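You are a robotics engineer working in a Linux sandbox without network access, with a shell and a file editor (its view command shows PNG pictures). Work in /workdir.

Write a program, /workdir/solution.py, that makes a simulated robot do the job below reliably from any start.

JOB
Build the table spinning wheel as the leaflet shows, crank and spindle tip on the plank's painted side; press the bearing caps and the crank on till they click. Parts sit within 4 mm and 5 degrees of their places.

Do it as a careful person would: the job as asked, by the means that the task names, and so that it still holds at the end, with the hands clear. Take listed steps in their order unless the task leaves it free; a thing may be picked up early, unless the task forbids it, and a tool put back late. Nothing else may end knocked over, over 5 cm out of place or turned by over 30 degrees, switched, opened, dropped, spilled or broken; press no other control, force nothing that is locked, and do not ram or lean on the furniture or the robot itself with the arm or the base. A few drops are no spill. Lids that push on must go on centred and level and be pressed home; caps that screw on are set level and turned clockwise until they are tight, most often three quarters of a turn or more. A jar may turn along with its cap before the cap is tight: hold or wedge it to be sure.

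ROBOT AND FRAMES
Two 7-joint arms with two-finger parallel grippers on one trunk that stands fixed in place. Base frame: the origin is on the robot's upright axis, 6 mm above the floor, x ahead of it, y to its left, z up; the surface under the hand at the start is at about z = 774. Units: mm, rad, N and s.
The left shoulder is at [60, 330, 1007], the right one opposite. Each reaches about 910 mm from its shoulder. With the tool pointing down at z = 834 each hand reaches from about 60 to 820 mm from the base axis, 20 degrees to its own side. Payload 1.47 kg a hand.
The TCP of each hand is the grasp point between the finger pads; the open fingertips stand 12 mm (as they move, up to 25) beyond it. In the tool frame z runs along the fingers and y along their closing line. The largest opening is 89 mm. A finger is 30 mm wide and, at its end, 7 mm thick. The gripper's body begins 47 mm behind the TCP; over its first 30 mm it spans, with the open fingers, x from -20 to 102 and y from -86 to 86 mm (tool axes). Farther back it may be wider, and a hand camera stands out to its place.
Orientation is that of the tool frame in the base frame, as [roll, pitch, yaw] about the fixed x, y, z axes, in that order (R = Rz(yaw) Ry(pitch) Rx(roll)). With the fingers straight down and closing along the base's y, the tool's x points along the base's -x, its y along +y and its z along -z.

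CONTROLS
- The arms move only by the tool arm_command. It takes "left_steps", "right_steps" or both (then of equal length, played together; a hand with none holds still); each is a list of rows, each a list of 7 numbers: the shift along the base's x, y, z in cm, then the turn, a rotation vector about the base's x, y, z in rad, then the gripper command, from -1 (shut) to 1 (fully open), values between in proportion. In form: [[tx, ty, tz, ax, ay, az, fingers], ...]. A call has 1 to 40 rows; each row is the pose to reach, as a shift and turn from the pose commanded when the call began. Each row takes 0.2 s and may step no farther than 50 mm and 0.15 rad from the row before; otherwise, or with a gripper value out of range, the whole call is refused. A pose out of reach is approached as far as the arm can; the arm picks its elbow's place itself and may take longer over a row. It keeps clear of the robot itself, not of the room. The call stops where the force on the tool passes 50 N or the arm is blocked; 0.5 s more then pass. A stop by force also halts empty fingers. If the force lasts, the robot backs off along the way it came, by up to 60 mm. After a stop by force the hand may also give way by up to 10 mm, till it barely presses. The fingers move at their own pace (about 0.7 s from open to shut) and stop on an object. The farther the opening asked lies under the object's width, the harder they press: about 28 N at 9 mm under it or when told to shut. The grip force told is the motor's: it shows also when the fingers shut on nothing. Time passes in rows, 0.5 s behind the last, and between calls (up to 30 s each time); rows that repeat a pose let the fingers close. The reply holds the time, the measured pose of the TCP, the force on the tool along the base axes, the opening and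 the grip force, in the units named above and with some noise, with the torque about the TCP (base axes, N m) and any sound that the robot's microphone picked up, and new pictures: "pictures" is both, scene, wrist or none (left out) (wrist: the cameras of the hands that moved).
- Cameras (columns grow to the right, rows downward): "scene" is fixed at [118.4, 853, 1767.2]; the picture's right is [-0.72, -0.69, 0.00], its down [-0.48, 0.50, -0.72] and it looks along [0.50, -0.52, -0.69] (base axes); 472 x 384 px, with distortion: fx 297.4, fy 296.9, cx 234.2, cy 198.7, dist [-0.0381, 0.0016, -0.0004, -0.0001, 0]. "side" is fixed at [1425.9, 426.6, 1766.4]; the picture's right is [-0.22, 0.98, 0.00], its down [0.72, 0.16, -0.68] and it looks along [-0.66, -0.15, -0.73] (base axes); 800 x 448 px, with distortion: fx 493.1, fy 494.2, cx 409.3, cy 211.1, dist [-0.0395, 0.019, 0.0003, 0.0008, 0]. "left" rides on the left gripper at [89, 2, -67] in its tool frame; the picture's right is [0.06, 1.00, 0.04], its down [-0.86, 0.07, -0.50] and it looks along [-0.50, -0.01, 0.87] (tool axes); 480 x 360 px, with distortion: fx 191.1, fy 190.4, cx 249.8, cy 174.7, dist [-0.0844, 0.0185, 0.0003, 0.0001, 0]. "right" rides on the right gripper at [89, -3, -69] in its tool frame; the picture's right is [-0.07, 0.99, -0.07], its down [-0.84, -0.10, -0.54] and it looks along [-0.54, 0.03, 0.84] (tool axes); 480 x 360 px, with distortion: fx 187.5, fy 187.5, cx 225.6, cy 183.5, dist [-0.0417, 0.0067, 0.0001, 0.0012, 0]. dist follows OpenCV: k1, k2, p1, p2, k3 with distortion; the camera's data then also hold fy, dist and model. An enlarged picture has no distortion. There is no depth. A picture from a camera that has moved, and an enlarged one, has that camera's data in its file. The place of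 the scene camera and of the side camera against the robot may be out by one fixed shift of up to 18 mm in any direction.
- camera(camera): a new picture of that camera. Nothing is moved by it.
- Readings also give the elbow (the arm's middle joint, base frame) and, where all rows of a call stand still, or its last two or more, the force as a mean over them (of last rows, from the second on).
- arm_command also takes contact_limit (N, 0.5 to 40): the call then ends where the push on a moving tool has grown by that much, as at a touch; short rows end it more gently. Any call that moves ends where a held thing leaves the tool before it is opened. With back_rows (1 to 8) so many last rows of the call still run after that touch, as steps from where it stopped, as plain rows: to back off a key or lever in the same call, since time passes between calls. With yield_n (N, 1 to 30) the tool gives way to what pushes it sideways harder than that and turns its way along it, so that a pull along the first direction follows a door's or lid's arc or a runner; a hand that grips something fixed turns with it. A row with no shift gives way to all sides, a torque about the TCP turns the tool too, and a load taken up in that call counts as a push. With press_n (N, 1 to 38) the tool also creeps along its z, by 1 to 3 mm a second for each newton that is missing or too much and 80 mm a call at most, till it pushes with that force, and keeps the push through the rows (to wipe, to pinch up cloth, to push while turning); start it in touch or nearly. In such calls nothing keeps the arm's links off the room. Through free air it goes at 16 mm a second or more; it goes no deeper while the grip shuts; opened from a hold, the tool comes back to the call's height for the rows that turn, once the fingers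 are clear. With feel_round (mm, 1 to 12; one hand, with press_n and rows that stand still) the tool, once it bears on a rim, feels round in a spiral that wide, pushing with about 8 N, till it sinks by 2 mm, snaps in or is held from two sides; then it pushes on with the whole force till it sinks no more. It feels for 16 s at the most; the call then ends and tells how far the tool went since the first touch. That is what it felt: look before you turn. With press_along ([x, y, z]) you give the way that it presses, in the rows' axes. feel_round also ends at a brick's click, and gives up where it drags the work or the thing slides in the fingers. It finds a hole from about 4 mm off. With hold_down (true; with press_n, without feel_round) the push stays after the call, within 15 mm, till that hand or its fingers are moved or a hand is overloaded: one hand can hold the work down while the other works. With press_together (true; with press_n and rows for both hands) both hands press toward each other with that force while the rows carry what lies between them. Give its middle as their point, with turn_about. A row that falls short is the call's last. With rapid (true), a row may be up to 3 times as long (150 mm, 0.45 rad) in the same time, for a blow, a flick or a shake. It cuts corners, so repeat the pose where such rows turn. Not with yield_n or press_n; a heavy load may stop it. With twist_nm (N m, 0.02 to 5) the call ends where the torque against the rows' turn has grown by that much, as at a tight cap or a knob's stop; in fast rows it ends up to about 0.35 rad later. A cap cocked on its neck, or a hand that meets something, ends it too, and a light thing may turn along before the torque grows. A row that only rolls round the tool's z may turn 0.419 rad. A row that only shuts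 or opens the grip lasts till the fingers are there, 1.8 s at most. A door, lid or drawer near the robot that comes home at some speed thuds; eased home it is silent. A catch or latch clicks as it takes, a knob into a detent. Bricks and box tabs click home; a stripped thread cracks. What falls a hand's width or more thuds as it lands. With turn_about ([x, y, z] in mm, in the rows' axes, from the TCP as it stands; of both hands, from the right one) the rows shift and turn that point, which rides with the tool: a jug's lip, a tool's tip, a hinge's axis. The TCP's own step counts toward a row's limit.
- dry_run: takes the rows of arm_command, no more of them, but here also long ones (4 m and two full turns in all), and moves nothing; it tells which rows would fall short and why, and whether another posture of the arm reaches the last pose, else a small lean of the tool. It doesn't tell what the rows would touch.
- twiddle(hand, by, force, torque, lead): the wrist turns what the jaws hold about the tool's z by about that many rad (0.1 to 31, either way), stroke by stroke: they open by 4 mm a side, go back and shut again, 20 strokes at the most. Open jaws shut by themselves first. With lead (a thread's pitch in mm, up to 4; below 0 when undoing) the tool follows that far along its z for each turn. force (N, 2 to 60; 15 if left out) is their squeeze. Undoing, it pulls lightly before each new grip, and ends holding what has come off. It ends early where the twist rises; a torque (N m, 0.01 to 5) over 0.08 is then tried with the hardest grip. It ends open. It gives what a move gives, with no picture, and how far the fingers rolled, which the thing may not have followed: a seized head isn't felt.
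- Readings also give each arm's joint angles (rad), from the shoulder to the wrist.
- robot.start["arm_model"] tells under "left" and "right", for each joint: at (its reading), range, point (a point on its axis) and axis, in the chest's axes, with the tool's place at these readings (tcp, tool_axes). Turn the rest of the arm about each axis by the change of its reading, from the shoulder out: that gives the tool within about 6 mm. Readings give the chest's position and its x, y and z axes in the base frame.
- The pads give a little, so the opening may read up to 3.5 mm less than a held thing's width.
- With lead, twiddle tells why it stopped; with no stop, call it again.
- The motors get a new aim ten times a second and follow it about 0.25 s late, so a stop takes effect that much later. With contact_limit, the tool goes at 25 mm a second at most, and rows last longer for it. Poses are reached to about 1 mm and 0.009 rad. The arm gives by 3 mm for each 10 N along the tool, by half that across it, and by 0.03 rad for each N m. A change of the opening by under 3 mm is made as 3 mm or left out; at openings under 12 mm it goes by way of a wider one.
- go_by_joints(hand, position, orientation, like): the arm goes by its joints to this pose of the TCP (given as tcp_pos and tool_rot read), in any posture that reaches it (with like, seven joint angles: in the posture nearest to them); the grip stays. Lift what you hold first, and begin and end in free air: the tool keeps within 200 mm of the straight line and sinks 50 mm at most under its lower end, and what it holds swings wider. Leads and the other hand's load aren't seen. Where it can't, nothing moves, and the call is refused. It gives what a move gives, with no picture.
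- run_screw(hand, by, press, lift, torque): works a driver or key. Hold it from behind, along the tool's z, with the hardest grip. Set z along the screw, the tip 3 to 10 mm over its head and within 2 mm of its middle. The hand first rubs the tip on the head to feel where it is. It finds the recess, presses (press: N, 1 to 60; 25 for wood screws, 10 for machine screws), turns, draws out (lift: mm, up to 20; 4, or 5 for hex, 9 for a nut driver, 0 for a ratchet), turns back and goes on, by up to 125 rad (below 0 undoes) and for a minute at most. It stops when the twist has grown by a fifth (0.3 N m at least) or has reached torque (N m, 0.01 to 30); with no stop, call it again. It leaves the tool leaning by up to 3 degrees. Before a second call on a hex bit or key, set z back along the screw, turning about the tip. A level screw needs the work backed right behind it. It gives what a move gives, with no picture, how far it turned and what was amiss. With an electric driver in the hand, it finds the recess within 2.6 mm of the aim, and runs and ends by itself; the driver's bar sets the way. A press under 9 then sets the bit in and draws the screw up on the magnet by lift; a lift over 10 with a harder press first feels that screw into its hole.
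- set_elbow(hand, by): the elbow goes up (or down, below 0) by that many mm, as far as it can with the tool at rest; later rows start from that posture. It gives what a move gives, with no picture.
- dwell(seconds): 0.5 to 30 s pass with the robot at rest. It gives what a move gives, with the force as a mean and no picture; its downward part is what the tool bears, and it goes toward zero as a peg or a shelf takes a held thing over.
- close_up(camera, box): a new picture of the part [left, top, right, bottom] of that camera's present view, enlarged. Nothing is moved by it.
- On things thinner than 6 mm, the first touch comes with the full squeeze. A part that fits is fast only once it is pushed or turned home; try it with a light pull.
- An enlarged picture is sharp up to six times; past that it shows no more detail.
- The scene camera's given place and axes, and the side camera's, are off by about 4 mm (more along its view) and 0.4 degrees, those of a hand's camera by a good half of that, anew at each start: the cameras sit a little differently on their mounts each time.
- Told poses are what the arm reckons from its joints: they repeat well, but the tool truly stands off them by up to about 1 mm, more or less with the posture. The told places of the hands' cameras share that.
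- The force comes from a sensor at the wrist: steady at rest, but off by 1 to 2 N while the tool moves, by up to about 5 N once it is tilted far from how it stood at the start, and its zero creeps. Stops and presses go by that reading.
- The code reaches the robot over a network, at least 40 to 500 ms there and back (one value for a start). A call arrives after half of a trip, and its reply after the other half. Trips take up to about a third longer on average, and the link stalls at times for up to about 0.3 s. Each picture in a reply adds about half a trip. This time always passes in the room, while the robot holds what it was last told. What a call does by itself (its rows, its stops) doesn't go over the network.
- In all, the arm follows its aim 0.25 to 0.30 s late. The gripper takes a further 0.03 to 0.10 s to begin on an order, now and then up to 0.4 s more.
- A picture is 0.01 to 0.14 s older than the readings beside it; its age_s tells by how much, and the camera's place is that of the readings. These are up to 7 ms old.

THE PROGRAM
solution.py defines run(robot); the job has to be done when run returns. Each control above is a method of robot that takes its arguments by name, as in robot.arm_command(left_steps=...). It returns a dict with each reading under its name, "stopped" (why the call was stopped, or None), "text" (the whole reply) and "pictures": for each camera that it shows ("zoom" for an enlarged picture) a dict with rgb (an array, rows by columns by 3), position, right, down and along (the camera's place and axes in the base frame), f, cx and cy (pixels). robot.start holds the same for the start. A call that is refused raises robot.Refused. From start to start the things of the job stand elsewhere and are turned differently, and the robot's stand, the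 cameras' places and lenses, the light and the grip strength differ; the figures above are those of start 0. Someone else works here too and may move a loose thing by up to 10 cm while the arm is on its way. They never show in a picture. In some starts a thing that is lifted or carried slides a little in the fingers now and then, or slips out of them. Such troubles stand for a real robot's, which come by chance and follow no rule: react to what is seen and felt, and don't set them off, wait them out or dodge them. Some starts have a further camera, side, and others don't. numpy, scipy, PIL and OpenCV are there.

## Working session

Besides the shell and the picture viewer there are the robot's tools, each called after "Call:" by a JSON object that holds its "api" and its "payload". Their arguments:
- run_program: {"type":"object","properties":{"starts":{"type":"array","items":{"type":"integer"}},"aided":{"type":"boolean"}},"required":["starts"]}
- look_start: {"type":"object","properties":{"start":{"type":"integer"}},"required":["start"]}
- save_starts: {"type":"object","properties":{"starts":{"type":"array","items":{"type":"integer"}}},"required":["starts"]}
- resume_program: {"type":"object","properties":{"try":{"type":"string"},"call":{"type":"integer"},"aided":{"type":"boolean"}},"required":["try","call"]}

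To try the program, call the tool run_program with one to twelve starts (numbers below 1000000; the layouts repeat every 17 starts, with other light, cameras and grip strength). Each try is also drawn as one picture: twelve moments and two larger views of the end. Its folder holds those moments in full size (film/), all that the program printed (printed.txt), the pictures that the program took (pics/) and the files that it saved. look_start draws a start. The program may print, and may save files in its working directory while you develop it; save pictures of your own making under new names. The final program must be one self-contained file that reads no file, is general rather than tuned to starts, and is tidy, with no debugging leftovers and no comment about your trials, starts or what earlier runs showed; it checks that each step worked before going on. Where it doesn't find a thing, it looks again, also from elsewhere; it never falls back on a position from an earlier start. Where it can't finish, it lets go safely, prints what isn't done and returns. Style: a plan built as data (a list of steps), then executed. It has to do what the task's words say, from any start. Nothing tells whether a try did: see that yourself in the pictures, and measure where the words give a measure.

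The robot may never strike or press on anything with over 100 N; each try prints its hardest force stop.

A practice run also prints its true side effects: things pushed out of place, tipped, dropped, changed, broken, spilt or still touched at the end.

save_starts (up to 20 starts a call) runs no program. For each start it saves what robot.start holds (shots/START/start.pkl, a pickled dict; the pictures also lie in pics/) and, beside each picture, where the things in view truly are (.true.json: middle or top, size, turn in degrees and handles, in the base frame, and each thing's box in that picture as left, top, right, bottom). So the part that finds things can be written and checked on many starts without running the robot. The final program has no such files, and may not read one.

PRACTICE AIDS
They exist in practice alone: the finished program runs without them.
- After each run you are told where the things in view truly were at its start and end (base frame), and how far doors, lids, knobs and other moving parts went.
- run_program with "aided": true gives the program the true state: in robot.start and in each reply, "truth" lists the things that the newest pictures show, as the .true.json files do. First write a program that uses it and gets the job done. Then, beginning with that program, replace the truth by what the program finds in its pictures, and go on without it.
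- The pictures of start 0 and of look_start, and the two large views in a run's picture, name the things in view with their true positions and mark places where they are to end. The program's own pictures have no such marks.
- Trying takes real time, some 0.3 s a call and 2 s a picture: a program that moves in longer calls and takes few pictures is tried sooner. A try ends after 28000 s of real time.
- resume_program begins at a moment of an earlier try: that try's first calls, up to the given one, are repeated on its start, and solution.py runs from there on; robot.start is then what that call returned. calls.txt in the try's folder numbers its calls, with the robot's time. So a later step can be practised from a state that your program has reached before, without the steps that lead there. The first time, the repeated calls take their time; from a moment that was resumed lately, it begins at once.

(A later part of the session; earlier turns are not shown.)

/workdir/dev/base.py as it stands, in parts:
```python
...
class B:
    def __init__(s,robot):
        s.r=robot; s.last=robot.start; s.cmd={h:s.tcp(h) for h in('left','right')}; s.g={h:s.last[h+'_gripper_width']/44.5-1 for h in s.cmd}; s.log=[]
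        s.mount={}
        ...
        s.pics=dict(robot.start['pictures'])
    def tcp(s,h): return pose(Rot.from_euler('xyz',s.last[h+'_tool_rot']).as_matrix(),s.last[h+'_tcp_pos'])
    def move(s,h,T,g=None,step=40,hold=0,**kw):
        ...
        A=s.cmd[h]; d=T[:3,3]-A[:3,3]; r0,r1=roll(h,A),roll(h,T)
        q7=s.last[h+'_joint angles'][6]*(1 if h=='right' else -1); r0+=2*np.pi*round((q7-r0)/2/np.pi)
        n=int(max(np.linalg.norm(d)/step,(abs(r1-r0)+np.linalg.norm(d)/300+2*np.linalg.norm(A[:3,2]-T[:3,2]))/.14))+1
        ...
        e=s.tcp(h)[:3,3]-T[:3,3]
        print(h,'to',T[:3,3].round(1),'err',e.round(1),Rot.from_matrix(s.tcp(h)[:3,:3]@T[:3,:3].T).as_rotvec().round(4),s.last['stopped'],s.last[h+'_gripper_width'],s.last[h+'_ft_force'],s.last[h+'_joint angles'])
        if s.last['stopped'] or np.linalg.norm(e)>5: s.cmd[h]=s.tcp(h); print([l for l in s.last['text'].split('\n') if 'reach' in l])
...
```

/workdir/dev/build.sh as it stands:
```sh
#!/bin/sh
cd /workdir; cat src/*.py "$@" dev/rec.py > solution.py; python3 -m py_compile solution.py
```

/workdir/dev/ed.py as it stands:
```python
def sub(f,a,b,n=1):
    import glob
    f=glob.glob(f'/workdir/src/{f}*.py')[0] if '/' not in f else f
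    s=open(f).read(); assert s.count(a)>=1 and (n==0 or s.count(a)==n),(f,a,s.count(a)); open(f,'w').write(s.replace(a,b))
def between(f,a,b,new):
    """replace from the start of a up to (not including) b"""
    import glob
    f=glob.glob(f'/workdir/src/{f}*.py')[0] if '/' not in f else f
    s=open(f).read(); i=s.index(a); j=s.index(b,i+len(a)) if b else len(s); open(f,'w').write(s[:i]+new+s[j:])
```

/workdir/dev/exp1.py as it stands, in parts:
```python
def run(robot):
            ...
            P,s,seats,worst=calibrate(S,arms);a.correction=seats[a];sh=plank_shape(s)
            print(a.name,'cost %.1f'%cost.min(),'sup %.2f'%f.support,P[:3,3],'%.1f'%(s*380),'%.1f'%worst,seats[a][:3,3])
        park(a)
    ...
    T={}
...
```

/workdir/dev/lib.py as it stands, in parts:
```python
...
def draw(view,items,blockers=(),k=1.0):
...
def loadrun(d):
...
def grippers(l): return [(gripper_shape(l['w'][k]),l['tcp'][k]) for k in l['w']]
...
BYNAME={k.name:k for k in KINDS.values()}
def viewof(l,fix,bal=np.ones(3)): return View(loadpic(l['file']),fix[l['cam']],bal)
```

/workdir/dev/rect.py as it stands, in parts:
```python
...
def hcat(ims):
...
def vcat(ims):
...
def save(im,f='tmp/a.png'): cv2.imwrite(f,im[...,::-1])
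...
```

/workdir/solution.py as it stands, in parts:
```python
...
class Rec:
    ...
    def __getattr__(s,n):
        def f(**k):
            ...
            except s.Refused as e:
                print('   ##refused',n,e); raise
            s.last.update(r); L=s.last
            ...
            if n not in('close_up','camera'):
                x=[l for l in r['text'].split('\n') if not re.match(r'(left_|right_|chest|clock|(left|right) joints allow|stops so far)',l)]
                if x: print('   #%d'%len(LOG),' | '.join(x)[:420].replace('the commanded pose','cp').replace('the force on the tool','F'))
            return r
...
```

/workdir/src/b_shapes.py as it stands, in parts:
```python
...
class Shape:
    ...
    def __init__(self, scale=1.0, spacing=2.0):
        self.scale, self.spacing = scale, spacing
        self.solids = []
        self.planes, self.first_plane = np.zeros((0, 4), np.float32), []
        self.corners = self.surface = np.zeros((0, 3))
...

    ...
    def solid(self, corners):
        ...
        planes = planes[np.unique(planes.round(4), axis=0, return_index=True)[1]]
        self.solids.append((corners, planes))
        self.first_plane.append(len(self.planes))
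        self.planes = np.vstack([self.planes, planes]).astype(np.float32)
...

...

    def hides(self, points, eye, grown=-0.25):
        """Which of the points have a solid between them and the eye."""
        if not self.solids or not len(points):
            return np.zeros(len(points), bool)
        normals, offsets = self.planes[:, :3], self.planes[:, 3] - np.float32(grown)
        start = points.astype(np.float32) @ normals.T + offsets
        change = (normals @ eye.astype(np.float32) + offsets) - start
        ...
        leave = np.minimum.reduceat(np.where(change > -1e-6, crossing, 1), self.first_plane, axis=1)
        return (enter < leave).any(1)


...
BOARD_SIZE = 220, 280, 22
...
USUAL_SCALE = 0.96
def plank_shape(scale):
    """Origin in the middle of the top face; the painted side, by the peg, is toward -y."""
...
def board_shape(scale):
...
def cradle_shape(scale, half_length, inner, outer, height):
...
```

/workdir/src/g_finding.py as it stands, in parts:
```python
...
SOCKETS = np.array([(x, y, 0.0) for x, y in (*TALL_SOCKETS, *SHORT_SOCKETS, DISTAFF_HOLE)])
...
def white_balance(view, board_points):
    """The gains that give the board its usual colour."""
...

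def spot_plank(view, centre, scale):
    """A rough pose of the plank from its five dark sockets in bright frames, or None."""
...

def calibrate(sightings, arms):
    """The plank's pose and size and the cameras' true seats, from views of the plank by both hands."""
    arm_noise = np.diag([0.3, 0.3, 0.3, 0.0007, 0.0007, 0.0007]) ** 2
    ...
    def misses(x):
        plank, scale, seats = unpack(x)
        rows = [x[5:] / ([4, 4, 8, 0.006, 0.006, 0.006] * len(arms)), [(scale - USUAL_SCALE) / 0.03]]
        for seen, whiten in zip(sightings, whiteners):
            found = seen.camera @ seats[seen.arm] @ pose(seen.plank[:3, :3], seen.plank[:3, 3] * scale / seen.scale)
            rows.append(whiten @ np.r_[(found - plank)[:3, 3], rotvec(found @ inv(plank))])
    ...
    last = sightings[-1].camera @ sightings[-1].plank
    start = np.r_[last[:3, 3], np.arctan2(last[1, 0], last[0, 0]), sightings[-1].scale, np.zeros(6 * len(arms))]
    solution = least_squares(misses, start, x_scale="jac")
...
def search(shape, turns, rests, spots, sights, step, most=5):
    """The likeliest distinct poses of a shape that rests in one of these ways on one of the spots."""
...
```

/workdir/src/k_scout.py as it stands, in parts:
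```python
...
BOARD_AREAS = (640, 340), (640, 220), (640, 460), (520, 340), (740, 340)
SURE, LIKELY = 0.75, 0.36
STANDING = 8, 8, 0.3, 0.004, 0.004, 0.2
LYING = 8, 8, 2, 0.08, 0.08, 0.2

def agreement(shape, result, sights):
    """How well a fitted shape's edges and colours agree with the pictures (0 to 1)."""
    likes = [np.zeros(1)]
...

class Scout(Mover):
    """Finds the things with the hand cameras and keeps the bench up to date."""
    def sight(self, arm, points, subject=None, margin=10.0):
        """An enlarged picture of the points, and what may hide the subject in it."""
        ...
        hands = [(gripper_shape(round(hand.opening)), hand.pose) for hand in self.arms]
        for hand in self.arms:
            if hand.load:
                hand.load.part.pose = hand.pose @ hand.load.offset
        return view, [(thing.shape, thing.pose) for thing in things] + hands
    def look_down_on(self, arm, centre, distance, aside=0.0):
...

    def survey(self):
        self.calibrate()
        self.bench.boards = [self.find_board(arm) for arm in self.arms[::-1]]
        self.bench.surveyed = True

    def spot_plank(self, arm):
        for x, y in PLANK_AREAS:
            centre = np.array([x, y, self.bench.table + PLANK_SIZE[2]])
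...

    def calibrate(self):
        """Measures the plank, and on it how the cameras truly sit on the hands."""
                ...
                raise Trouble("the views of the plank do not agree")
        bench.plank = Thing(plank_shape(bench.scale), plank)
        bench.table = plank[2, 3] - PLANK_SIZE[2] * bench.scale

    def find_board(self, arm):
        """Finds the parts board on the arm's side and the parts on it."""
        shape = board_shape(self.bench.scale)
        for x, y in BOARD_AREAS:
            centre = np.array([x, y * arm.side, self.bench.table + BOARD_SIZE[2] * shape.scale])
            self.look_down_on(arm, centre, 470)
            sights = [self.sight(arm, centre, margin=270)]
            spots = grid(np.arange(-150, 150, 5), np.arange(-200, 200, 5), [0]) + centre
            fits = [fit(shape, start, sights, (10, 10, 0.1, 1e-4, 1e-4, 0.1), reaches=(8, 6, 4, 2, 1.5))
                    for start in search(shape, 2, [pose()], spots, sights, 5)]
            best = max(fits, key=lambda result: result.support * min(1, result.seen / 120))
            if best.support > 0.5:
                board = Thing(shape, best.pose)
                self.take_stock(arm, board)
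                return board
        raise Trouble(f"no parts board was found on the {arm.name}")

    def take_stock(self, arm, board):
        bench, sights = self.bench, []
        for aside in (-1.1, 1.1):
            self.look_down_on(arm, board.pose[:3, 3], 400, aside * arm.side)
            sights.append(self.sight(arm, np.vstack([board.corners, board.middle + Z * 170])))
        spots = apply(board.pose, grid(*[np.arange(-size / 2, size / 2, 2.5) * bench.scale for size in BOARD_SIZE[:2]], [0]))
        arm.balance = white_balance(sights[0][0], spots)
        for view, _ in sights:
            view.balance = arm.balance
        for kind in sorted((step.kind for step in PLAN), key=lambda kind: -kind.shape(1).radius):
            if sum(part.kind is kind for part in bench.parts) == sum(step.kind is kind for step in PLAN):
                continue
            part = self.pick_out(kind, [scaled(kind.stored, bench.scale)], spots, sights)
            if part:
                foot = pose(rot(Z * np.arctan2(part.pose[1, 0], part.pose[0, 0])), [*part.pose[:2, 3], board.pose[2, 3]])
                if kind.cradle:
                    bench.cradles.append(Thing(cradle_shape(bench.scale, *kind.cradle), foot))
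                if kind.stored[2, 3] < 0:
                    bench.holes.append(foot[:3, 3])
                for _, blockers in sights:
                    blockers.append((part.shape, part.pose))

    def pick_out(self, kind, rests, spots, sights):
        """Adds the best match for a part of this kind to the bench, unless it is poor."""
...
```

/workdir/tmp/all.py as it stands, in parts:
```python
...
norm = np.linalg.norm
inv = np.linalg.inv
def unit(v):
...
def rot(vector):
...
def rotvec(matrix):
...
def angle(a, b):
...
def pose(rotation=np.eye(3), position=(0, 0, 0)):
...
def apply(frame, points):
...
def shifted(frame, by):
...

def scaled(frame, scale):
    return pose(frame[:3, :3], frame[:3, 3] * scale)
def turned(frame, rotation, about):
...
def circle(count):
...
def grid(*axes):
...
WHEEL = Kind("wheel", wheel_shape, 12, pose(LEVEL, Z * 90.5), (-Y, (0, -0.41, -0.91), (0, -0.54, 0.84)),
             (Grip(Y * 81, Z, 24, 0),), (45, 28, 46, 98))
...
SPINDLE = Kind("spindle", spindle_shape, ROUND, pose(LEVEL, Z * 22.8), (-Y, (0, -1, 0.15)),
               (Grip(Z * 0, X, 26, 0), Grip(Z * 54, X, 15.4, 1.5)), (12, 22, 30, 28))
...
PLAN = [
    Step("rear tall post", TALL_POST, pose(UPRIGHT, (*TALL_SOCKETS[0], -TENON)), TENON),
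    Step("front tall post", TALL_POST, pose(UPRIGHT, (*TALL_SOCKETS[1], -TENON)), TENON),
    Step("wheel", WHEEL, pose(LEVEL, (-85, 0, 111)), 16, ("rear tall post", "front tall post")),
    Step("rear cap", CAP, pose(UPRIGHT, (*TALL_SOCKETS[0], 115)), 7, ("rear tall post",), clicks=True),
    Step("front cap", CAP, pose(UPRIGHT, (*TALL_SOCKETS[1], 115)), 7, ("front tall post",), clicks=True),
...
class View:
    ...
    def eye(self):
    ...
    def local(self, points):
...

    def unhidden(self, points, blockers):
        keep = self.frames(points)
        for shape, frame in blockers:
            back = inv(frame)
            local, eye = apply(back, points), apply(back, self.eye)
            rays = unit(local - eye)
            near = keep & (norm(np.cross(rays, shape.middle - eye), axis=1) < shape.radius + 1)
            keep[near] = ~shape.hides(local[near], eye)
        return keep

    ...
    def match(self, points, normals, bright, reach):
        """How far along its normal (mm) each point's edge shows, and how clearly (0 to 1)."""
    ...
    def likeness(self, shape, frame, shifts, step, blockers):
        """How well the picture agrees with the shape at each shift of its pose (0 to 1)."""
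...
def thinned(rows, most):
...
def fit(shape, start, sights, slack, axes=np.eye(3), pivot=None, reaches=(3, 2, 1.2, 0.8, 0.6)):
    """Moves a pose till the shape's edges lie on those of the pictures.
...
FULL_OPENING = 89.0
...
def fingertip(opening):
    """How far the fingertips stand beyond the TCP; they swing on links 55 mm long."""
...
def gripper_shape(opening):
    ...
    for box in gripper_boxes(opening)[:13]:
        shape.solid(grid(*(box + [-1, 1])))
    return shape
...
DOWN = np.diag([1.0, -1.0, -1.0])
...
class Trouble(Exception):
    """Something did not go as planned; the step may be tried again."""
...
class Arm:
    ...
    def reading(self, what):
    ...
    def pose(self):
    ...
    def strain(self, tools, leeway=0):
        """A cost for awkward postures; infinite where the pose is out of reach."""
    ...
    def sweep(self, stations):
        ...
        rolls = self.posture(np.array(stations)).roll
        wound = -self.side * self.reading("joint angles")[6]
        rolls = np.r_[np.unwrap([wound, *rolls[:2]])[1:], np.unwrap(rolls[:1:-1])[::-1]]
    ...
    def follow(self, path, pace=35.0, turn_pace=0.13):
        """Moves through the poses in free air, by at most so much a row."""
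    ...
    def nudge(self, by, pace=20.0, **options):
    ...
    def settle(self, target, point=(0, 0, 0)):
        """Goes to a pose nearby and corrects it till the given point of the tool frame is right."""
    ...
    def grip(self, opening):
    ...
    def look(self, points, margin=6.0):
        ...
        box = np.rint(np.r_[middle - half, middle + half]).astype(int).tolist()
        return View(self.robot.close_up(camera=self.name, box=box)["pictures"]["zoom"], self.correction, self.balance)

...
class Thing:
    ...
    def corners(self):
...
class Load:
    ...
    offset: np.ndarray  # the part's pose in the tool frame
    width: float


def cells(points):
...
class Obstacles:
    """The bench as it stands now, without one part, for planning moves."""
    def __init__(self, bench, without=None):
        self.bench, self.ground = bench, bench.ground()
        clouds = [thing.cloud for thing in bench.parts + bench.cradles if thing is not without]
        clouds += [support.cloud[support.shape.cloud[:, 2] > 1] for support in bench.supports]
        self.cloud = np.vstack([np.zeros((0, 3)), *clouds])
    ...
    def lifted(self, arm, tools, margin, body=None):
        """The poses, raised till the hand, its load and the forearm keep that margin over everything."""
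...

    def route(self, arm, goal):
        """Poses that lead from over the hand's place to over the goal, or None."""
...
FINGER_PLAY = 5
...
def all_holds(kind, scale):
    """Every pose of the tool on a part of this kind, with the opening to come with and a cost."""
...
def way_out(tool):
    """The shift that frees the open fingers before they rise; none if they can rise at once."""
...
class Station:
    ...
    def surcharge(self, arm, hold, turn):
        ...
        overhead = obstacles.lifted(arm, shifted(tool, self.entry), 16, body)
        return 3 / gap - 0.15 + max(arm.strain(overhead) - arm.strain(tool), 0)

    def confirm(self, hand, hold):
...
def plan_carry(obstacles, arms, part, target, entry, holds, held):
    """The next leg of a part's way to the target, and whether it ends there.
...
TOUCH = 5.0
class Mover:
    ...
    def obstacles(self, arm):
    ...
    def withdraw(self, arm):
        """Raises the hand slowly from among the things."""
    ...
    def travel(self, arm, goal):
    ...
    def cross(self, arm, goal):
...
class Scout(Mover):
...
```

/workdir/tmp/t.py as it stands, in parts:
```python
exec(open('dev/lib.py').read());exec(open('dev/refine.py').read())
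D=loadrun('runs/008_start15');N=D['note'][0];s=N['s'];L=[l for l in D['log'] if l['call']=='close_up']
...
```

```bash
cd /workdir && cat > tmp/e.py <<'E'
exec(open('dev/ed.py').read())
sub('g_','''def calibrate(sightings, arms):
    """The plank's pose and size and the cameras' true seats, from views of the plank by both hands."""''','''def calibrate(sightings, arms, felt_heights=()):
    """The plank's pose and size and the cameras' true seats, from views of the plank and touches on it."""''')
sub('g_',"[(scale - USUAL_SCALE) / 0.03]]","[(scale - USUAL_SCALE) / 0.03],\n                np.subtract(felt_heights, plank[2, 3]) / 0.4]")
sub('g_',"pose(seen.plank[:3, :3], seen.plank[:3, 3] * scale / seen.scale)","scaled(seen.plank, scale / seen.scale)")
s=open('src/k_scout.py').read();i=s.index('def agreement');j=s.index('class Scout')
open('src/g_finding.py','a').write(s[i:j]+'''def refit(shape, frame, sights, slack, axes=np.eye(3), pivot=None):
    """The pose and agreement of a shape that may have slid and turned a little in the plane of the first two axes."""
    pivot = shape.middle if pivot is None else pivot
    shifts = grid(np.arange(-12, 13), np.arange(-12, 13), [0]) @ axes.T
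    pitch = min(0.08, 2 / norm(shape.corners - pivot, axis=1).max())
    starts = [turned(frame, rot(axes[:, 2] * pitch * k), apply(frame, pivot)) for k in range(-7, 8)]
    scores = np.array([sum(view.likeness(shape, start, shifts, 1.3, blockers) for view, blockers in sights)
                       for start in starts])
    start, shift = np.unravel_index(scores.argmax(), scores.shape)
    stayed, moved = (fit(shape, start, sights, slack, axes, pivot, (2.5, 2, 1.5, 1, 0.8, 0.6))
                     for start in (frame, shifted(starts[start], shifts[shift])))
    best = moved if agreement(shape, moved, sights) > 1.1 * agreement(shape, stayed, sights) else stayed
    return best.pose, agreement(shape, best, sights)


''')
open('src/k_scout.py','w').write(s[:i]+s[j:])
between('k_','STANDING =','class Scout','''STANDING = 8, 8, 0.02, 0.001, 0.001, 0.2
STORED = 8, 8, 0.3, 0.002, 0.002, 0.2
SEATED = 1, 1, 0.5, 0.02, 0.02, 0.05
HELD = 1, 1, 0.3, 0.01, 0.01, 0.04


''')
between('k_','    def survey','    def spot_plank','''    def survey(self):
        self.calibrate()
        looks = [self.find_board(arm) for arm in self.arms[::-1]]
        self.take_stock(looks)
        self.bench.surveyed = True

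''')
sub('k_','''        bench.plank = Thing(plank_shape''','''        plank, bench.scale, seats, _ = calibrate(sightings, self.arms, [self.feel_plank(arm, plank)])
        for arm in self.arms:
            arm.correction = seats[arm]
        bench.plank = Thing(plank_shape''')
sub('k_','''                    for hand in self.arms:
                        hand.correction = seats[hand]
''','''                    arm.correction = seats[arm]
''')
sub('k_','    def calibrate(self):','''    def feel_plank(self, arm, plank):
        """The height of the plank's top, by a light touch of the fingertips."""
        tools = np.array([plank @ pose(rot(Z * turn) @ DOWN, (x, 0, fingertip(18) + 10))
                          for turn in (0, PI) for x in (-40, 0, 100)])
        arm.asked_opening = 18
        self.travel(arm, tools[arm.strain(shifted(tools, Z * 200)).argmin()])
        if not arm.nudge(-Z * 18, pace=1.5, contact_limit=3)["stopped"]:
            raise Trouble("the plank is not where it was seen")
        height = arm.pose[2, 3] - fingertip(arm.opening)
        self.withdraw(arm)
        arm.asked_opening = FULL_OPENING
        return height

    def calibrate(self):''')
between('k_','    def find_board',None,'''    def find_board(self, arm):
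        """Finds the parts board on the arm's side; returns the spots on it and two sights of them."""
        shape = board_shape(self.bench.scale)
        for x, y in BOARD_AREAS:
            centre = np.array([x, y * arm.side, self.bench.table + BOARD_SIZE[2] * shape.scale])
            self.look_down_on(arm, centre, 470)
            sights = [self.sight(arm, centre, margin=270)]
            spots = grid(np.arange(-150, 150, 5), np.arange(-200, 200, 5), [0]) + centre
            fits = [fit(shape, start, sights, STANDING, reaches=(8, 6, 4, 2, 1.5))
                    for start in search(shape, 2, [pose()], spots, sights, 5)]
            best = max(fits, key=lambda result: result.support * min(1, result.seen / 120))
            if best.support > 0.5:
                break
        else:
            raise Trouble(f"no parts board was found on the {arm.name}")
        board, sights = Thing(shape, best.pose), []
        self.bench.boards.append(board)
        for aside in (-1.1, 1.1):
            self.look_down_on(arm, board.middle, 400, aside * arm.side)
            sights.append(self.sight(arm, np.vstack([board.corners, board.middle + Z * 170])))
        spots = apply(board.pose, grid(*[np.arange(-half, half, 2.5) for half in shape.corners.max(0)[:2]], [0]))
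        arm.balance = white_balance(sights[0][0], spots)
        for view, _ in sights:
            view.balance = arm.balance
        return spots, sights

    def take_stock(self, looks):
        """Finds the parts on the boards, the large ones first since they may hide others."""
        bench = self.bench
        for kind in sorted((step.kind for step in PLAN), key=lambda kind: -kind.shape(1).radius):
            part, score = max((self.best_match(kind, [scaled(kind.stored, bench.scale)], *look, STORED) for look in looks),
                              key=lambda match: match[1])
            if score < LIKELY:
                continue
            bench.parts.append(part)
            foot = pose(rot(Z * heading(part.pose)), [*part.pose[:2, 3], bench.boards[0].pose[2, 3]])
            if kind.cradle:
                bench.cradles.append(Thing(cradle_shape(bench.scale, *kind.cradle), foot))
            if kind.stored[2, 3] < 0:
                bench.holes.append(foot[:3, 3])
            for _, sights in looks:
                for _, blockers in sights:
                    blockers.append((part.shape, part.pose))

    def best_match(self, kind, rests, spots, sights, slack):
        """The likeliest further part of this kind on the spots, and its agreement with the pictures."""
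        shape = kind.shape(self.bench.scale)
        for part in self.bench.parts:
            spots = spots[norm((spots - part.middle)[:, :2], axis=1) > 15]
        fits = [fit(shape, start, sights, slack, reaches=(4, 3, 2, 1.2, 1))
                for start in search(shape, kind.turns, rests, spots, sights, 2.5)]
        return max(((Thing(shape, result.pose, kind), agreement(shape, result, sights)) for result in fits),
                   key=lambda match: match[1], default=(None, 0))

    def update(self, arm, thing, slack, points=None, **options):
        """Looks at a thing from where the arm is and corrects its pose; whether it was seen there."""
        sights = [self.sight(arm, thing.corners if points is None else points, thing)]
        frame, score = refit(thing.shape, thing.pose, sights, slack, **options)
        if score > LIKELY:
            thing.pose = frame
        return score > LIKELY

    def update_load(self, arm):
        """Sees how the part sits in the fingers."""
        load = arm.load
        load.part.pose = arm.pose @ load.offset
        if not self.update(arm, load.part, HELD, axes=arm.pose[:3, [2, 0, 1]], pivot=apply(inv(load.offset), Z * 8)):
            raise Trouble(f"the {load.part.kind.name} does not show in the fingers")
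        load.offset = inv(arm.pose) @ load.part.pose

    def update_plank(self, arm, near):
        """Corrects the plank's pose by its sockets round that point."""
        plank = self.bench.plank
        pivot = apply(inv(plank.pose), near) * [1, 1, 0]
        sockets = SOCKETS * self.bench.scale
        nearest = sockets[np.argsort(norm(sockets - pivot, axis=1))[:2]]
        points = apply(plank.pose, np.vstack([spot + circle(4) * 14 for spot in (pivot, *nearest)]))
        if not self.update(arm, plank, (8, 8, 0.02, 1e-4, 1e-4, 0.01), points, pivot=pivot):
            raise Trouble("the plank has moved")


''')
sub('a_','def scaled(','''def heading(frame):
    return np.arctan2(frame[1, 0], frame[0, 0])


def scaled(''')
sub('g_','np.arctan2(last[1, 0], last[0, 0])','heading(last)')
sub('d_','''        for shape, frame in blockers:
            back = inv(frame)''','''        for k, (shape, frame) in enumerate(blockers):
            back = inv(frame)''')
sub('d_','shape.hides(local[near], eye)','shape.hides(local[near], eye, -1.0 if k else -0.25)')
sub('d_','''    def unhidden(self, points, blockers):
''','''    def unhidden(self, points, blockers):
        """Which points of the first blocker show in the picture."""
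''')
sub('b_','def hides(self, points, eye, grown=-0.25):','def hides(self, points, eye, grown):')
sub('e_','box + [-1, 1]','box + [-1.8, 1.8]')
E
python3 tmp/e.py
cat > src/l_builder.py <<'E'
# ---------------------------------------------------------------------------- building

STEPS = {step.name: step for step in PLAN}
HOVER = 12


class Builder(Scout):
    """Carries out the steps of the plan."""

    def __init__(self, robot):
        super().__init__(robot)
        self.fitted = {}

    def drawn_place(self, step):
        return self.bench.plank.pose @ scaled(step.seat, self.bench.scale)

    def place(self, step):
        """Where the step's part belongs, going by how the parts that bear it really stand."""
        drawn = self.drawn_place(step)
        bearers = [(self.fitted[name], self.drawn_place(STEPS[name])) for name in step.on]
        if len(bearers) == 1:
            return bearers[0][0].pose @ inv(bearers[0][1]) @ drawn
        tops = [apply(part.pose - frame, Z * part.shape.corners[:, 2].max()) for part, frame in bearers]
        return shifted(drawn, np.mean(tops, axis=0) * [1, 1, 0]) if tops else drawn

    def way(self, step):
        return self.place(step)[:3, :3] @ step.seat[:3, :3].T @ step.way

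    def loose_part(self, step):
        loose = [part for part in self.bench.parts if part.kind is step.kind and part not in self.fitted.values()]
        return min(loose, key=lambda part: norm(part.middle - self.place(step)[:3, 3]))

    def pick(self, part, leg):
        arm, hold = leg.arm, inv(part.pose) @ leg.start @ leg.hold
        planned = part.pose @ hold
        arm.asked_opening = FULL_OPENING
        self.travel(arm, self.obstacles(arm).lifted(arm, shifted(planned, way_out(planned)), 12))
        if not self.update(arm, part, STANDING):
            self.bench.parts.remove(part)
            raise Trouble(f"the {part.kind.name} is not where it was")
        tool = part.pose @ hold
        if norm((tool - planned)[:3, 3]) > 5:
            raise Trouble(f"the {part.kind.name} has moved")
        outside = shifted(tool, way_out(tool))
        arm.asked_opening = leg.opening
        arm.follow([self.obstacles(arm).lifted(arm, outside, 12)], pace=4)
        arm.settle(self.obstacles(arm).lifted(arm, outside, 12))
        self.creep(arm, outside)
        self.creep(arm, tool)
        arm.grip(0)
        if abs(arm.opening + 2 * FINGER_PLAY - leg.opening) > 5:
            arm.grip(leg.opening)
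            raise Trouble(f"the fingers missed the {part.kind.name}")
        arm.load = Load(part, inv(arm.pose) @ part.pose, arm.opening)
        if arm.nudge(Z * 22, contact_limit=15)["stopped"]:
            raise Trouble(f"the {part.kind.name} is stuck")

    def lower(self, arm, target, way, depth, force):
        """Slides the held part to the target till it bears; returns by how much it falls short."""
        arm.settle(shifted(target, -way * (depth + 4)) @ inv(arm.load.offset), arm.load.offset[:3, 3])
        arm.nudge(way * (depth + 7), pace=2.5, contact_limit=force)
        return (target - arm.pose @ arm.load.offset)[:3, 3] @ way

    def release(self, arm, back):
        load, arm.load = arm.load, None
        load.part.pose = arm.pose @ load.offset
        arm.grip(load.width + 2 * FINGER_PLAY)
        if norm(back):
            arm.nudge(back, pace=8)
        self.withdraw(arm)
        arm.grip(FULL_OPENING)

    def insert(self, arm, step, turn):
        part, depth = arm.load.part, step.depth * self.bench.scale
        self.travel(arm, shifted(self.place(step) @ turn, -self.way(step) * (depth + HOVER)) @ inv(arm.load.offset))
        self.update_load(arm)
        if not step.on:
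            self.update_plank(arm, self.place(step)[:3, 3])
        for name in step.on:
            self.update(arm, self.fitted[name], STANDING)
        shortfall = self.lower(arm, self.place(step) @ turn, self.way(step), depth, 30 if step.clicks else TOUCH)
        if shortfall > 3.5 and not step.clicks:
            raise Trouble(f"the {step.name} does not go in")
        self.release(arm, way_out(arm.pose))
        self.update(arm, part, SEATED)
        part.pose = part.pose @ inv(turn)
        self.fitted[step.name] = part

    def set_down(self, arm, target):
        part = arm.load.part
        self.travel(arm, shifted(target, Z * HOVER) @ inv(arm.load.offset))
        self.update_load(arm)
        self.lower(arm, target, -Z, 0, 3)
        self.release(arm, way_out(arm.pose))
        part.pose = target

    def carry_out(self, step):
        for _ in range(4):
            part = self.loose_part(step)
            target, entry = self.place(step), -self.way(step) * [1, 1, 0] * (step.depth + HOVER)
            leg, arrives = plan_carry(Obstacles(self.bench, part), self.arms, part, target, entry,
                                      all_holds(part.kind, self.bench.scale), None)
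            turn = inv(leg.start) @ part.pose
            self.pick(part, leg)
            if arrives:
                return self.insert(leg.arm, step, inv(target) @ leg.end @ turn)
            self.set_down(leg.arm, leg.end @ turn)


def run(robot):
    builder = Builder(robot)
    builder.survey()
    for step in PLAN:
        builder.carry_out(step)
E
cat > dev/rec.py <<'E'


# ---- dev recorder
import pickle as _pk, traceback as _tb
LOG=[]; TAG=['']; NOTE=[]; W=[]; FITS=[]
np.set_printoptions(precision=1,suppress=True,linewidth=200)
class Rec:
    def __init__(s,r): s._r=r; s.start=r.start; s.Refused=r.Refused; s.last=dict(r.start)
    def __getattr__(s,n):
        def f(**k):
            try: r=getattr(s._r,n)(**k)
            except s.Refused as e:
                print('   ##refused',n,e); raise
            s.last.update(r); L=s.last
            LOG.append(dict(n=len(LOG)+1,call=n,args=k,tag=TAG[0],cam=k.get('camera'),text=r['text'],truth=r.get('truth') if r.get('pictures') else None,
                tcp={h:pose(Rotation.from_euler('xyz',L[h+'_tool_rot']).as_matrix(),L[h+'_tcp_pos']) for h in('left','right')},w={h:L[h+'_gripper_width'] for h in('left','right')},q={h:L[h+'_joint angles'] for h in('left','right')}))
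            if n not in('close_up','camera'):
                x=[l for l in r['text'].split('\n') if not re.match(r'(left_|right_|chest|clock|(left|right) joints allow|stops so far)',l)]
                h='left' if 'left_steps' in k else 'right'
                if x: print('   #%d'%len(LOG),re.sub(r'[;.] the commanded pose[^|]*','',' | '.join(x))[:300].replace('the force on the tool','F'),L[h+'_ft_force'])
            return r
        return f
def _truth(thing):
    T=[l for l in LOG if l['call']=='close_up'][-1]['truth'] or []
    c=apply(thing.pose,thing.shape.middle);nm=thing.kind.name.split()[-1] if thing.kind else 'plank'
    T=[t for t in T if t['name'].split()[-1]==nm]
    return 'err %s'%min((c-t['centre'] for t in T),key=norm) if T else ''
def _wrap(cls,name,after=None,before=None):
    old=getattr(cls,name)
    def new(s,*a,**k):
        b=before(s,*a,**k) if before else None
        r=old(s,*a,**k)
        if after: after(s,r,b,*a,**k)
        return r
    setattr(cls,name,new)
_refit=refit
def refit(shape,frame,sights,slack,**k):
    r=_refit(shape,frame,sights,slack,**k);FITS.append(dict(n=len(LOG),start=frame,end=r[0],score=r[1],slack=slack,k=k));return r
def _upd(s,r,b,arm,thing,slack,*a,**k):
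    F=FITS[-1];p=k.get('pivot',thing.shape.middle);A=arm.pose[:3,:3] if slack is HELD else np.eye(3);F['name']=thing.kind.name if thing.kind else 'plank';F['state']=_state(s)
    print('  #%d see %s%s %.2f d%s r%s %s'%(len(LOG),'HELD ' if slack is HELD else '',F['name'],F['score'],apply(F['end']-F['start'],p)@A,np.degrees(rotvec(F['end']@inv(F['start'])))@A,_truth(thing)))
def _state(w):
    b=w.bench
    return dict(n=len(LOG),s=b.scale,table=b.table,P=b.plank.pose,boards=[x.pose for x in b.boards],parts=[(p.kind.name,p.pose) for p in b.parts],fix={a.name:a.correction for a in w.arms},
        bal={a.name:a.balance for a in w.arms},holes=b.holes,cradles=[(c.shape.radius>40,c.pose) for c in b.cradles],fitted={k:b.parts.index(p) for k,p in w.fitted.items() if p in b.parts})
def _step(s,step):
    TAG[0]=step.name;NOTE.append(_state(s));print('== #%d t=%.0f %s'%(len(LOG),s.arms[0].readings['clock'],step.name))
def _done(s,r,b,step):
    if step.name in s.fitted:
        p=s.fitted[step.name];D=inv(s.bench.plank.pose);d=s.drawn_place(step)
        print('  off',(apply(p.pose-d,p.shape.middle))@D[:3,:3].T,np.degrees(rotvec(p.pose@inv(d)))@D[:3,:3].T)
_wrap(Scout,'update',_upd);_wrap(Builder,'carry_out',_done,_step)
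_wrap(Scout,'feel_plank',lambda s,r,b,arm,P:print('felt %.1f seen %.1f'%(r,P[2,3])))
_wrap(Builder,'pick',None,lambda s,part,leg:print('  pick',leg.arm.name,'cost %.1f'%leg.cost,'lean',[round(np.degrees(angle((f@leg.hold)[:3,2],-Z))) for f in(leg.start,leg.end)],'open',leg.opening))
_wrap(Builder,'lower',lambda s,r,b,arm,*a:print('  #%d short %.1f w %.1f'%(len(LOG),r,arm.opening)))
_wrap(Arm,'unwind',None,lambda s:print('  unwind',s.name,s.reading('joint angles')))
_run=run
def run(robot):
    try: _run(Rec(robot))
    except Exception: print(_tb.format_exc()[-1000:])
    finally:
        _pk.dump(dict(start={k:v for k,v in robot.start.items()},log=LOG,note=NOTE,fits=FITS),open('log.pkl','wb'))
        print(' '*3000)
E
cat > dev/p.sh <<'E'
#!/bin/sh
for d in "$@"; do echo "--- $d"; cut -c1-260 /workdir/runs/$d/printed.txt | grep -v '^ *$'; done
E
chmod +x dev/p.sh; dev/build.sh
```

```text
(no output)
```

Call:
{"api": "run_program", "payload": {"starts": [5], "aided": true}}

```text
start 5: the program ran to its end; ended at 251 s after 134 calls; force stops 0; side effects: sw cap1 is still touched; picture: runs/010_start5/film.png
truly, at the start (base frame, mm): spinning wheel plank middle [525.0, 22.0, 816.0], turned -21.0 degrees; tall post middle [553.0, 473.0, 856.0], turned 99.0 degrees; short post middle [525.0, -226.0, 828.0], turned -177.0 degrees; tall post middle [568.0, 378.0, 856.0], turned 99.0 degrees; short post middle [529.0, -293.0, 827.0], turned -88.0 degrees; spoked wheel middle [655.0, 441.0, 895.0], turned -81.0 degrees; green spindle middle [676.0, -363.0, 828.0], turned -87.0 degrees; distaff middle [718.0, -220.0, 869.0], turned 151.0 degrees; dressed wool cone middle [644.0, -277.0, 834.0], turned 2.0 degrees; blue yarn bobbin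 middle [590.0, -244.0, 828.0], turned 111.0 degrees; bearing cap middle [485.0, 441.0, 818.0], turned 33.0 degrees; bearing cap middle [488.0, 364.0, 818.0], turned 123.0 degrees; red crank middle [524.0, -380.0, 825.0], turned -93.0 degrees; spindle parts board middle [625.0, -293.0, 809.0], turned -87.0 degrees
truly, at the end (base frame, mm): spinning wheel plank middle [525.0, 22.0, 816.0], turned -21.0 degrees; tall post middle [436.0, 18.0, 860.0], turned -21.0 degrees; short post middle [525.0, -226.0, 828.0], turned -177.0 degrees; tall post middle [461.0, 83.0, 860.0], turned 160.0 degrees; short post middle [529.0, -293.0, 827.0], turned -88.0 degrees; spoked wheel middle [445.0, 42.0, 916.0], turned -20.0 degrees; green spindle middle [676.0, -363.0, 828.0], turned -87.0 degrees; distaff middle [718.0, -220.0, 869.0], turned 151.0 degrees; dressed wool cone middle [644.0, -277.0, 834.0], turned 2.0 degrees; blue yarn bobbin middle [590.0, -244.0, 828.0], turned 111.0 degrees; bearing cap middle [485.0, 441.0, 818.0], turned 33.0 degrees; bearing cap middle [460.0, 82.0, 949.0], turned -20.0 degrees; red crank middle [524.0, -380.0, 825.0], turned -93.0 degrees; wheel parts board middle [598.0, 432.0, 842.0], turned -81.0 degrees; sugar loaf middle [861.0, 111.0, 899.0], turned 16.0 degrees; rock candy stick middle [799.0, 324.0, 793.0], turned -105.0 degrees
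truly, parts that move: pepper mill crank turns from 0 (shut) to 360 (open) degrees: 0 at the start, 0 to 0 on the way, 0 at the end
```

```bash
cd /workdir && dev/p.sh $(ls runs | tail -1)
```

```text
--- 010_start5
  unwind right [ 0.3  0.4 -1.3  1.4  0.4  1.6 -0.3]
   #40 stopped in row 10 (right hand): F changed by as much as was asked [0.0, -0.4, 0.3]
felt 810.0 seen 809.3
== #54 t=103 rear tall post
  pick left cost 0.2 lean [0, 0] open 25
  #56 see tall post 0.69 d[ 0.2 -0.2 -0. ] r[0.  0.  0.7] err [ 0.7 -0.  -0.3]
  #68 see HELD tall post 0.60 d[-0.8  0.2  1. ] r[-0.2 -0.1  0.2] err [-0.4  0.  -1.3]
  #69 see plank 0.95 d[ 0.8 -0.2 -0. ] r[-0. -0. -0.] err [ 0.4 -0.5  0.4]
   #72 stopped in row 9 (left hand): F changed by as much as was asked [-0.5, 0.2, 1.0]
  #72 short -1.8 w 15.1
  #76 see tall post 0.64 d[ 0.4  0.2 -0.3] r[ 0.4  0.1 -0.6] err [-0.2  0.6 -1.4]
  off [-0.4  0.7 -2.1] [ 0.3  0.2 -0.3]
== #76 t=161 front tall post
  pick left cost 0.2 lean [0, 0] open 25
  #78 see tall post 0.63 d[-0.5  0.2 -0. ] r[-0.  0.  1.] err [-0.6  0.6 -0.5]
  #90 see HELD tall post 0.64 d[-0.3  0.2  0.8] r[-0.3  0.1  0.2] err [ 0.2  0.2 -1. ]
  #91 see plank 0.84 d[ 0.1  0.  -0. ] r[-0.  0.  0.] err [ 0.5 -0.4  0.4]
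  #95 short -2.0 w 15.1
  #99 see tall post 0.72 d[-0.2  0.1 -0.1] r[-0.1  0.1 -0.1] err [ 0.2  0.  -1.4]
  off [-0.5 -0.1 -2.1] [-0.1  0.3  0.1]
== #99 t=197 wheel
  pick left cost 0.9 lean [0, 0] open 33
  #101 see wheel 0.68 d[-0.2 -0.8  0. ] r[ 0. -0. -0.] err [ 0.4 -0.5 -0.9]
  #111 see HELD wheel 0.50 d[ 0.   0.2 -0.1] r[0.2 0.1 0.1] err [ 1.   0.  -1.4]
  #112 see tall post 0.44 d[-0.1 -0.1 -0. ] r[-0.   0.   0.9] err [-0.2  0.5 -1.4]
  #113 see tall post 0.50 d[-0.1 -0.2 -0. ] r[ 0.   0.  -0.2] err [ 0.2 -0.2 -1.4]
  #117 short -1.7 w 22.8
  #121 see wheel 0.57 d[ 0.6  0.2 -0.3] r[ 0.3 -0.1 -0. ] err [ 1.9  0.2 -1.4]
  off [ 1.  -0.2 -2. ] [ 0.3 -0.3  0.1]
== #121 t=228 rear cap
  pick left cost 1.5 lean [0, 0] open 47
  #123 see bearing cap 0.75 d[-0.4  0.8 -0. ] r[-0.  -0.   0.8] err [-0.6  0.4 -0.4]
  #134 see HELD bearing cap 0.20 d[0.4 0.2 0.3] r[-0.2 -0.1  0.2] err [ 1.1  0.2 -0.6]
Traceback (most recent call last):
  File "solution.py", line 1697, in run
    try: _run(Rec(robot))
         ~~~~^^^^^^^^^^^^
  File "solution.py", line 1638, in run
    builder.carry_out(step)
    ~~~~~~~~~~~~~~~~~^^^^^^
  File "solution.py", line 1670, in new
    r=old(s,*a,**k)
  File "solution.py", line 1630, in carry_out
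    return self.insert(leg.arm, step, inv(target) @ leg.end @ turn)
           ~~~~~~~~~~~^^^^^^^^^^^^^^^^^^^^^^^^^^^^^^^^^^^^^^^^^^^^^
  File "solution.py", line 1600, in insert
    self.update_load(arm)
    ~~~~~~~~~~~~~~~~^^^^^
  File "solution.py", line 1511, in update_load
    raise Trouble(f"the {load.part.kind.name} does not show in the fingers")
<run_path>.Trouble: the bearing cap does not show in the fingers
```

```bash
cd /workdir && rm -f tmp/a.png && cat > dev/see.py <<'E'
# see.py run n n n ... : picture of call n with the fitted outline ('n-' = plain)
exec(open('dev/lib.py').read())
D=loadrun('runs/'+sys.argv[1]);ims=[]
for a in sys.argv[2:]:
    n=int(a.rstrip('-'));l=D['log'][n-1];F=[f for f in D['fits'] if f['n']==n and 'state' in f];N=F[0]['state'] if F else [x for x in D['note'] if x['n']<=n or x is D['note'][0]][-1]
    v=viewof(l,N['fix']);items=[((BYNAME[f['name']].shape if f['name'] in BYNAME else plank_shape)(N['s']),f['end']) for f in F]
    im=draw(v,[] if a[-1]=='-' else items,grippers(l));cv2.putText(im,a,(4,16),0,.6,(255,255,0),2);ims.append(im)
save(vcat([hcat(ims[i:i+3]) for i in range(0,len(ims),3)]))
E
python3 dev/see.py 010_start5 134- 134 111 68 69 112
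```

```text
(no output)
```

View /workdir/tmp/a.png

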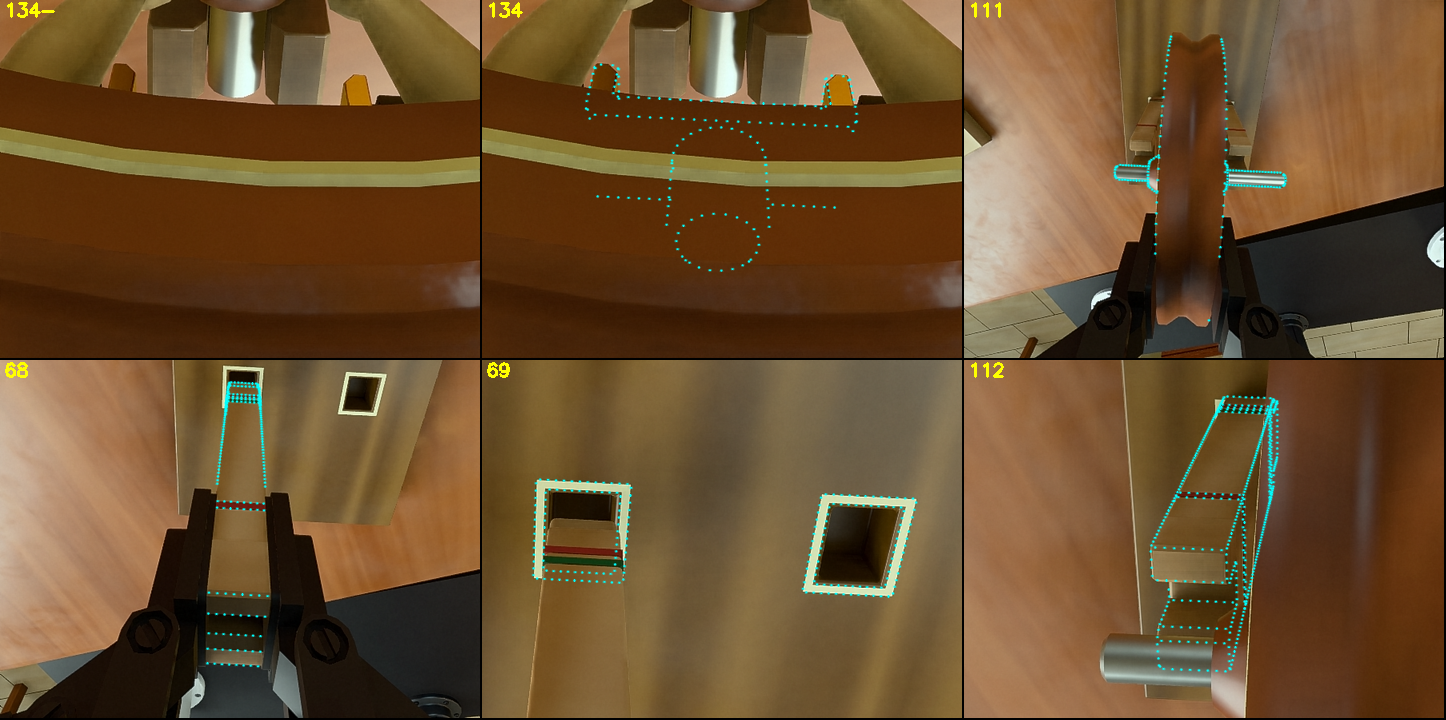

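```bash
cd /workdir && cat > tmp/e.py <<'E'
exec(open('dev/ed.py').read())
sub('i_',"        return 3 / gap - 0.15 + max(arm.strain(overhead) - arm.strain(tool), 0)\n",
"""        hidden = obstacles.hidden_share(thinned(own, 40), (tool @ arm.mount)[:3, 3])
        return 3 / gap - 0.15 + 1.5 * hidden + max(arm.strain(overhead) - arm.strain(tool), 0)
""")
sub('h_',"        clouds = [thing.cloud for thing in bench.parts + bench.cradles if thing is not without]\n",
"""        self.parts = [part for part in bench.parts if part is not without]
        clouds = [thing.cloud for thing in self.parts + bench.cradles]
""")
sub('h_',"    def route(self",'''    def hidden_share(self, points, eye):
        hidden = np.zeros(len(points), bool)
        for part in self.parts:
            hidden |= part.shape.hides(apply(inv(part.pose), points), apply(inv(part.pose), eye), -1)
        return hidden.mean()

    def route(self''')
between('b_','        if not self.solids or not len(points):','        normals, offsets','''        hidden = norm(np.cross(unit(points - eye), self.middle - eye), axis=1) < self.radius + 1
''')
sub('b_',"start = points.astype","start = points[hidden].astype")
sub('b_',"        return (enter < leave).any(1)\n","        hidden[hidden] = (enter < leave).any(1)\n        return hidden\n")
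sub('b_',"        self.solids = []\n","")
sub('b_',"        self.solids.append((corners, planes))\n","")
between('d_',"            local, eye = apply(back","        return keep","            keep[keep] = ~shape.hides(apply(back, points[keep]), apply(back, self.eye), -1 if k else -0.25)\n")
sub('h_',"    width: float\n","    width: float\n    bias: float = None  # how much farther off than it is the camera sees it\n")
between('k_','    def update_load','    def update_plank','''    def update_load(self, arm):
        """Sees how the part sits in the fingers; the first look, before it is lifted, is the yardstick."""
        load, tool = arm.load, arm.pose
        load.part.pose = before = tool @ load.offset
        pivot = apply(inv(load.offset), Z * 8)
        if not self.update(arm, load.part, HELD, axes=tool[:3, [2, 0, 1]], pivot=pivot):
            return False
        ray = tool[:3, :3] @ unit(Z * 8 - arm.mount[:3, 3])
        if load.bias is None:
            load.bias = apply(load.part.pose - before, pivot) @ ray
        load.offset = inv(tool) @ shifted(load.part.pose, -ray * load.bias)
        return True

''')
sub('l_',"        if arm.nudge(Z * 22,","        self.update_load(arm)\n        if arm.nudge(Z * 22,")
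sub('l_',"        self.update(arm, part, SEATED)\n","        part.pose = shifted(part.pose, self.way(step) * min(shortfall, 0))\n        self.update(arm, part, SEATED)\n")
sub('l_',"        builder.carry_out(step)\n","        if step.name not in builder.fitted:\n            builder.carry_out(step)\n")
E
python3 tmp/e.py
cat > dev/resume.py <<'E'
# resume.py run call -> tmp/resume.py (replaces survey by the recorded state)
import pickle,sys,base64
D=pickle.load(open(f'/workdir/runs/{sys.argv[1]}/log.pkl','rb'));N=[x for x in D['note'] if x['n']==int(sys.argv[2])][-1]
open('/workdir/tmp/resume.py','w').write('''
def _restore(w):
    import pickle,base64
    N=pickle.loads(base64.b64decode(%r));b=w.bench;s=b.scale=N['s'];b.table=N['table'];b.plank=Thing(plank_shape(s),N['P']);b.surveyed=True
    K={x.kind.name:x.kind for x in PLAN};b.boards=[Thing(board_shape(s),p) for p in N['boards']];b.parts=[Thing(K[n].shape(s),p,K[n]) for n,p in N['parts']]
    b.holes=N['holes'];b.cradles=[Thing(cradle_shape(s,*(WHEEL if big else SPINDLE).cradle),p) for big,p in N['cradles']]
    for a in w.arms: a.correction=N['fix'][a.name];a.balance=N['bal'][a.name]
    w.fitted={k:b.parts[i] for k,i in N['fitted'].items()}
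Scout.survey=_restore
'''%base64.b64encode(pickle.dumps(N)))
E
python3 dev/resume.py 010_start5 121; dev/build.sh tmp/resume.py; sed -n '119,122p' runs/010_start5/calls.txt | cut -c1-150
```

```text
119 226.2 s arm_command
120 227.6 s arm_command
121 227.8 s close_up
122 231.3 s arm_command
```

Call:
{"api": "resume_program", "payload": {"try": "010_start5", "call": 121, "aided": true}}

```text
start 5: the program ran to its end; ended at 406 s after 110 calls; force stops 0; side effects: sw stub0 is still touched; sw board r was pushed out of place; picture: runs/011_start5/film.png
truly, at the start (base frame, mm): spinning wheel plank middle [525.0, 22.0, 816.0], turned -21.0 degrees; tall post middle [553.0, 473.0, 856.0], turned 99.0 degrees; short post middle [525.0, -226.0, 828.0], turned -177.0 degrees; tall post middle [568.0, 378.0, 856.0], turned 99.0 degrees; short post middle [529.0, -293.0, 827.0], turned -88.0 degrees; spoked wheel middle [655.0, 441.0, 895.0], turned -81.0 degrees; green spindle middle [676.0, -363.0, 828.0], turned -87.0 degrees; distaff middle [718.0, -220.0, 869.0], turned 151.0 degrees; dressed wool cone middle [644.0, -277.0, 834.0], turned 2.0 degrees; blue yarn bobbin middle [590.0, -244.0, 828.0], turned 111.0 degrees; bearing cap middle [485.0, 441.0, 818.0], turned 33.0 degrees; bearing cap middle [488.0, 364.0, 818.0], turned 123.0 degrees; red crank middle [524.0, -380.0, 825.0], turned -93.0 degrees; spindle parts board middle [625.0, -293.0, 809.0], turned -87.0 degrees
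truly, at the end (base frame, mm): spinning wheel plank middle [525.0, 22.0, 816.0], turned -21.0 degrees; tall post middle [436.0, 18.0, 860.0], turned -21.0 degrees; short post middle [669.0, -9.0, 860.0], turned 140.0 degrees; tall post middle [461.0, 85.0, 860.0], turned 159.0 degrees; short post middle [623.0, -63.0, 854.0], turned -131.0 degrees; spoked wheel middle [447.0, 48.0, 916.0], turned -21.0 degrees; green spindle middle [681.0, -215.0, 848.0], turned -130.0 degrees; distaff middle [809.0, -143.0, 895.0], turned 106.0 degrees; dressed wool cone middle [694.0, -184.0, 856.0], turned -60.0 degrees; blue yarn bobbin middle [654.0, -169.0, 850.0], turned -47.0 degrees; bearing cap middle [436.0, 17.0, 932.0], turned -21.0 degrees; bearing cap middle [462.0, 87.0, 932.0], turned -21.0 degrees; red crank middle [425.0, -13.0, 896.0], turned -21.0 degrees; spindle parts board middle [693.0, -129.0, 833.0], turned -131.0 degrees; sugar loaf middle [861.0, 111.0, 899.0], turned 16.0 degrees; saffron mortar middle [545.0, 701.0, 819.0], turned -87.0 degrees
truly, parts that move: pepper mill crank turns from 0 (shut) to 360 (open) degrees: 0 at the start, 0 to 0 on the way, 0 at the end
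```

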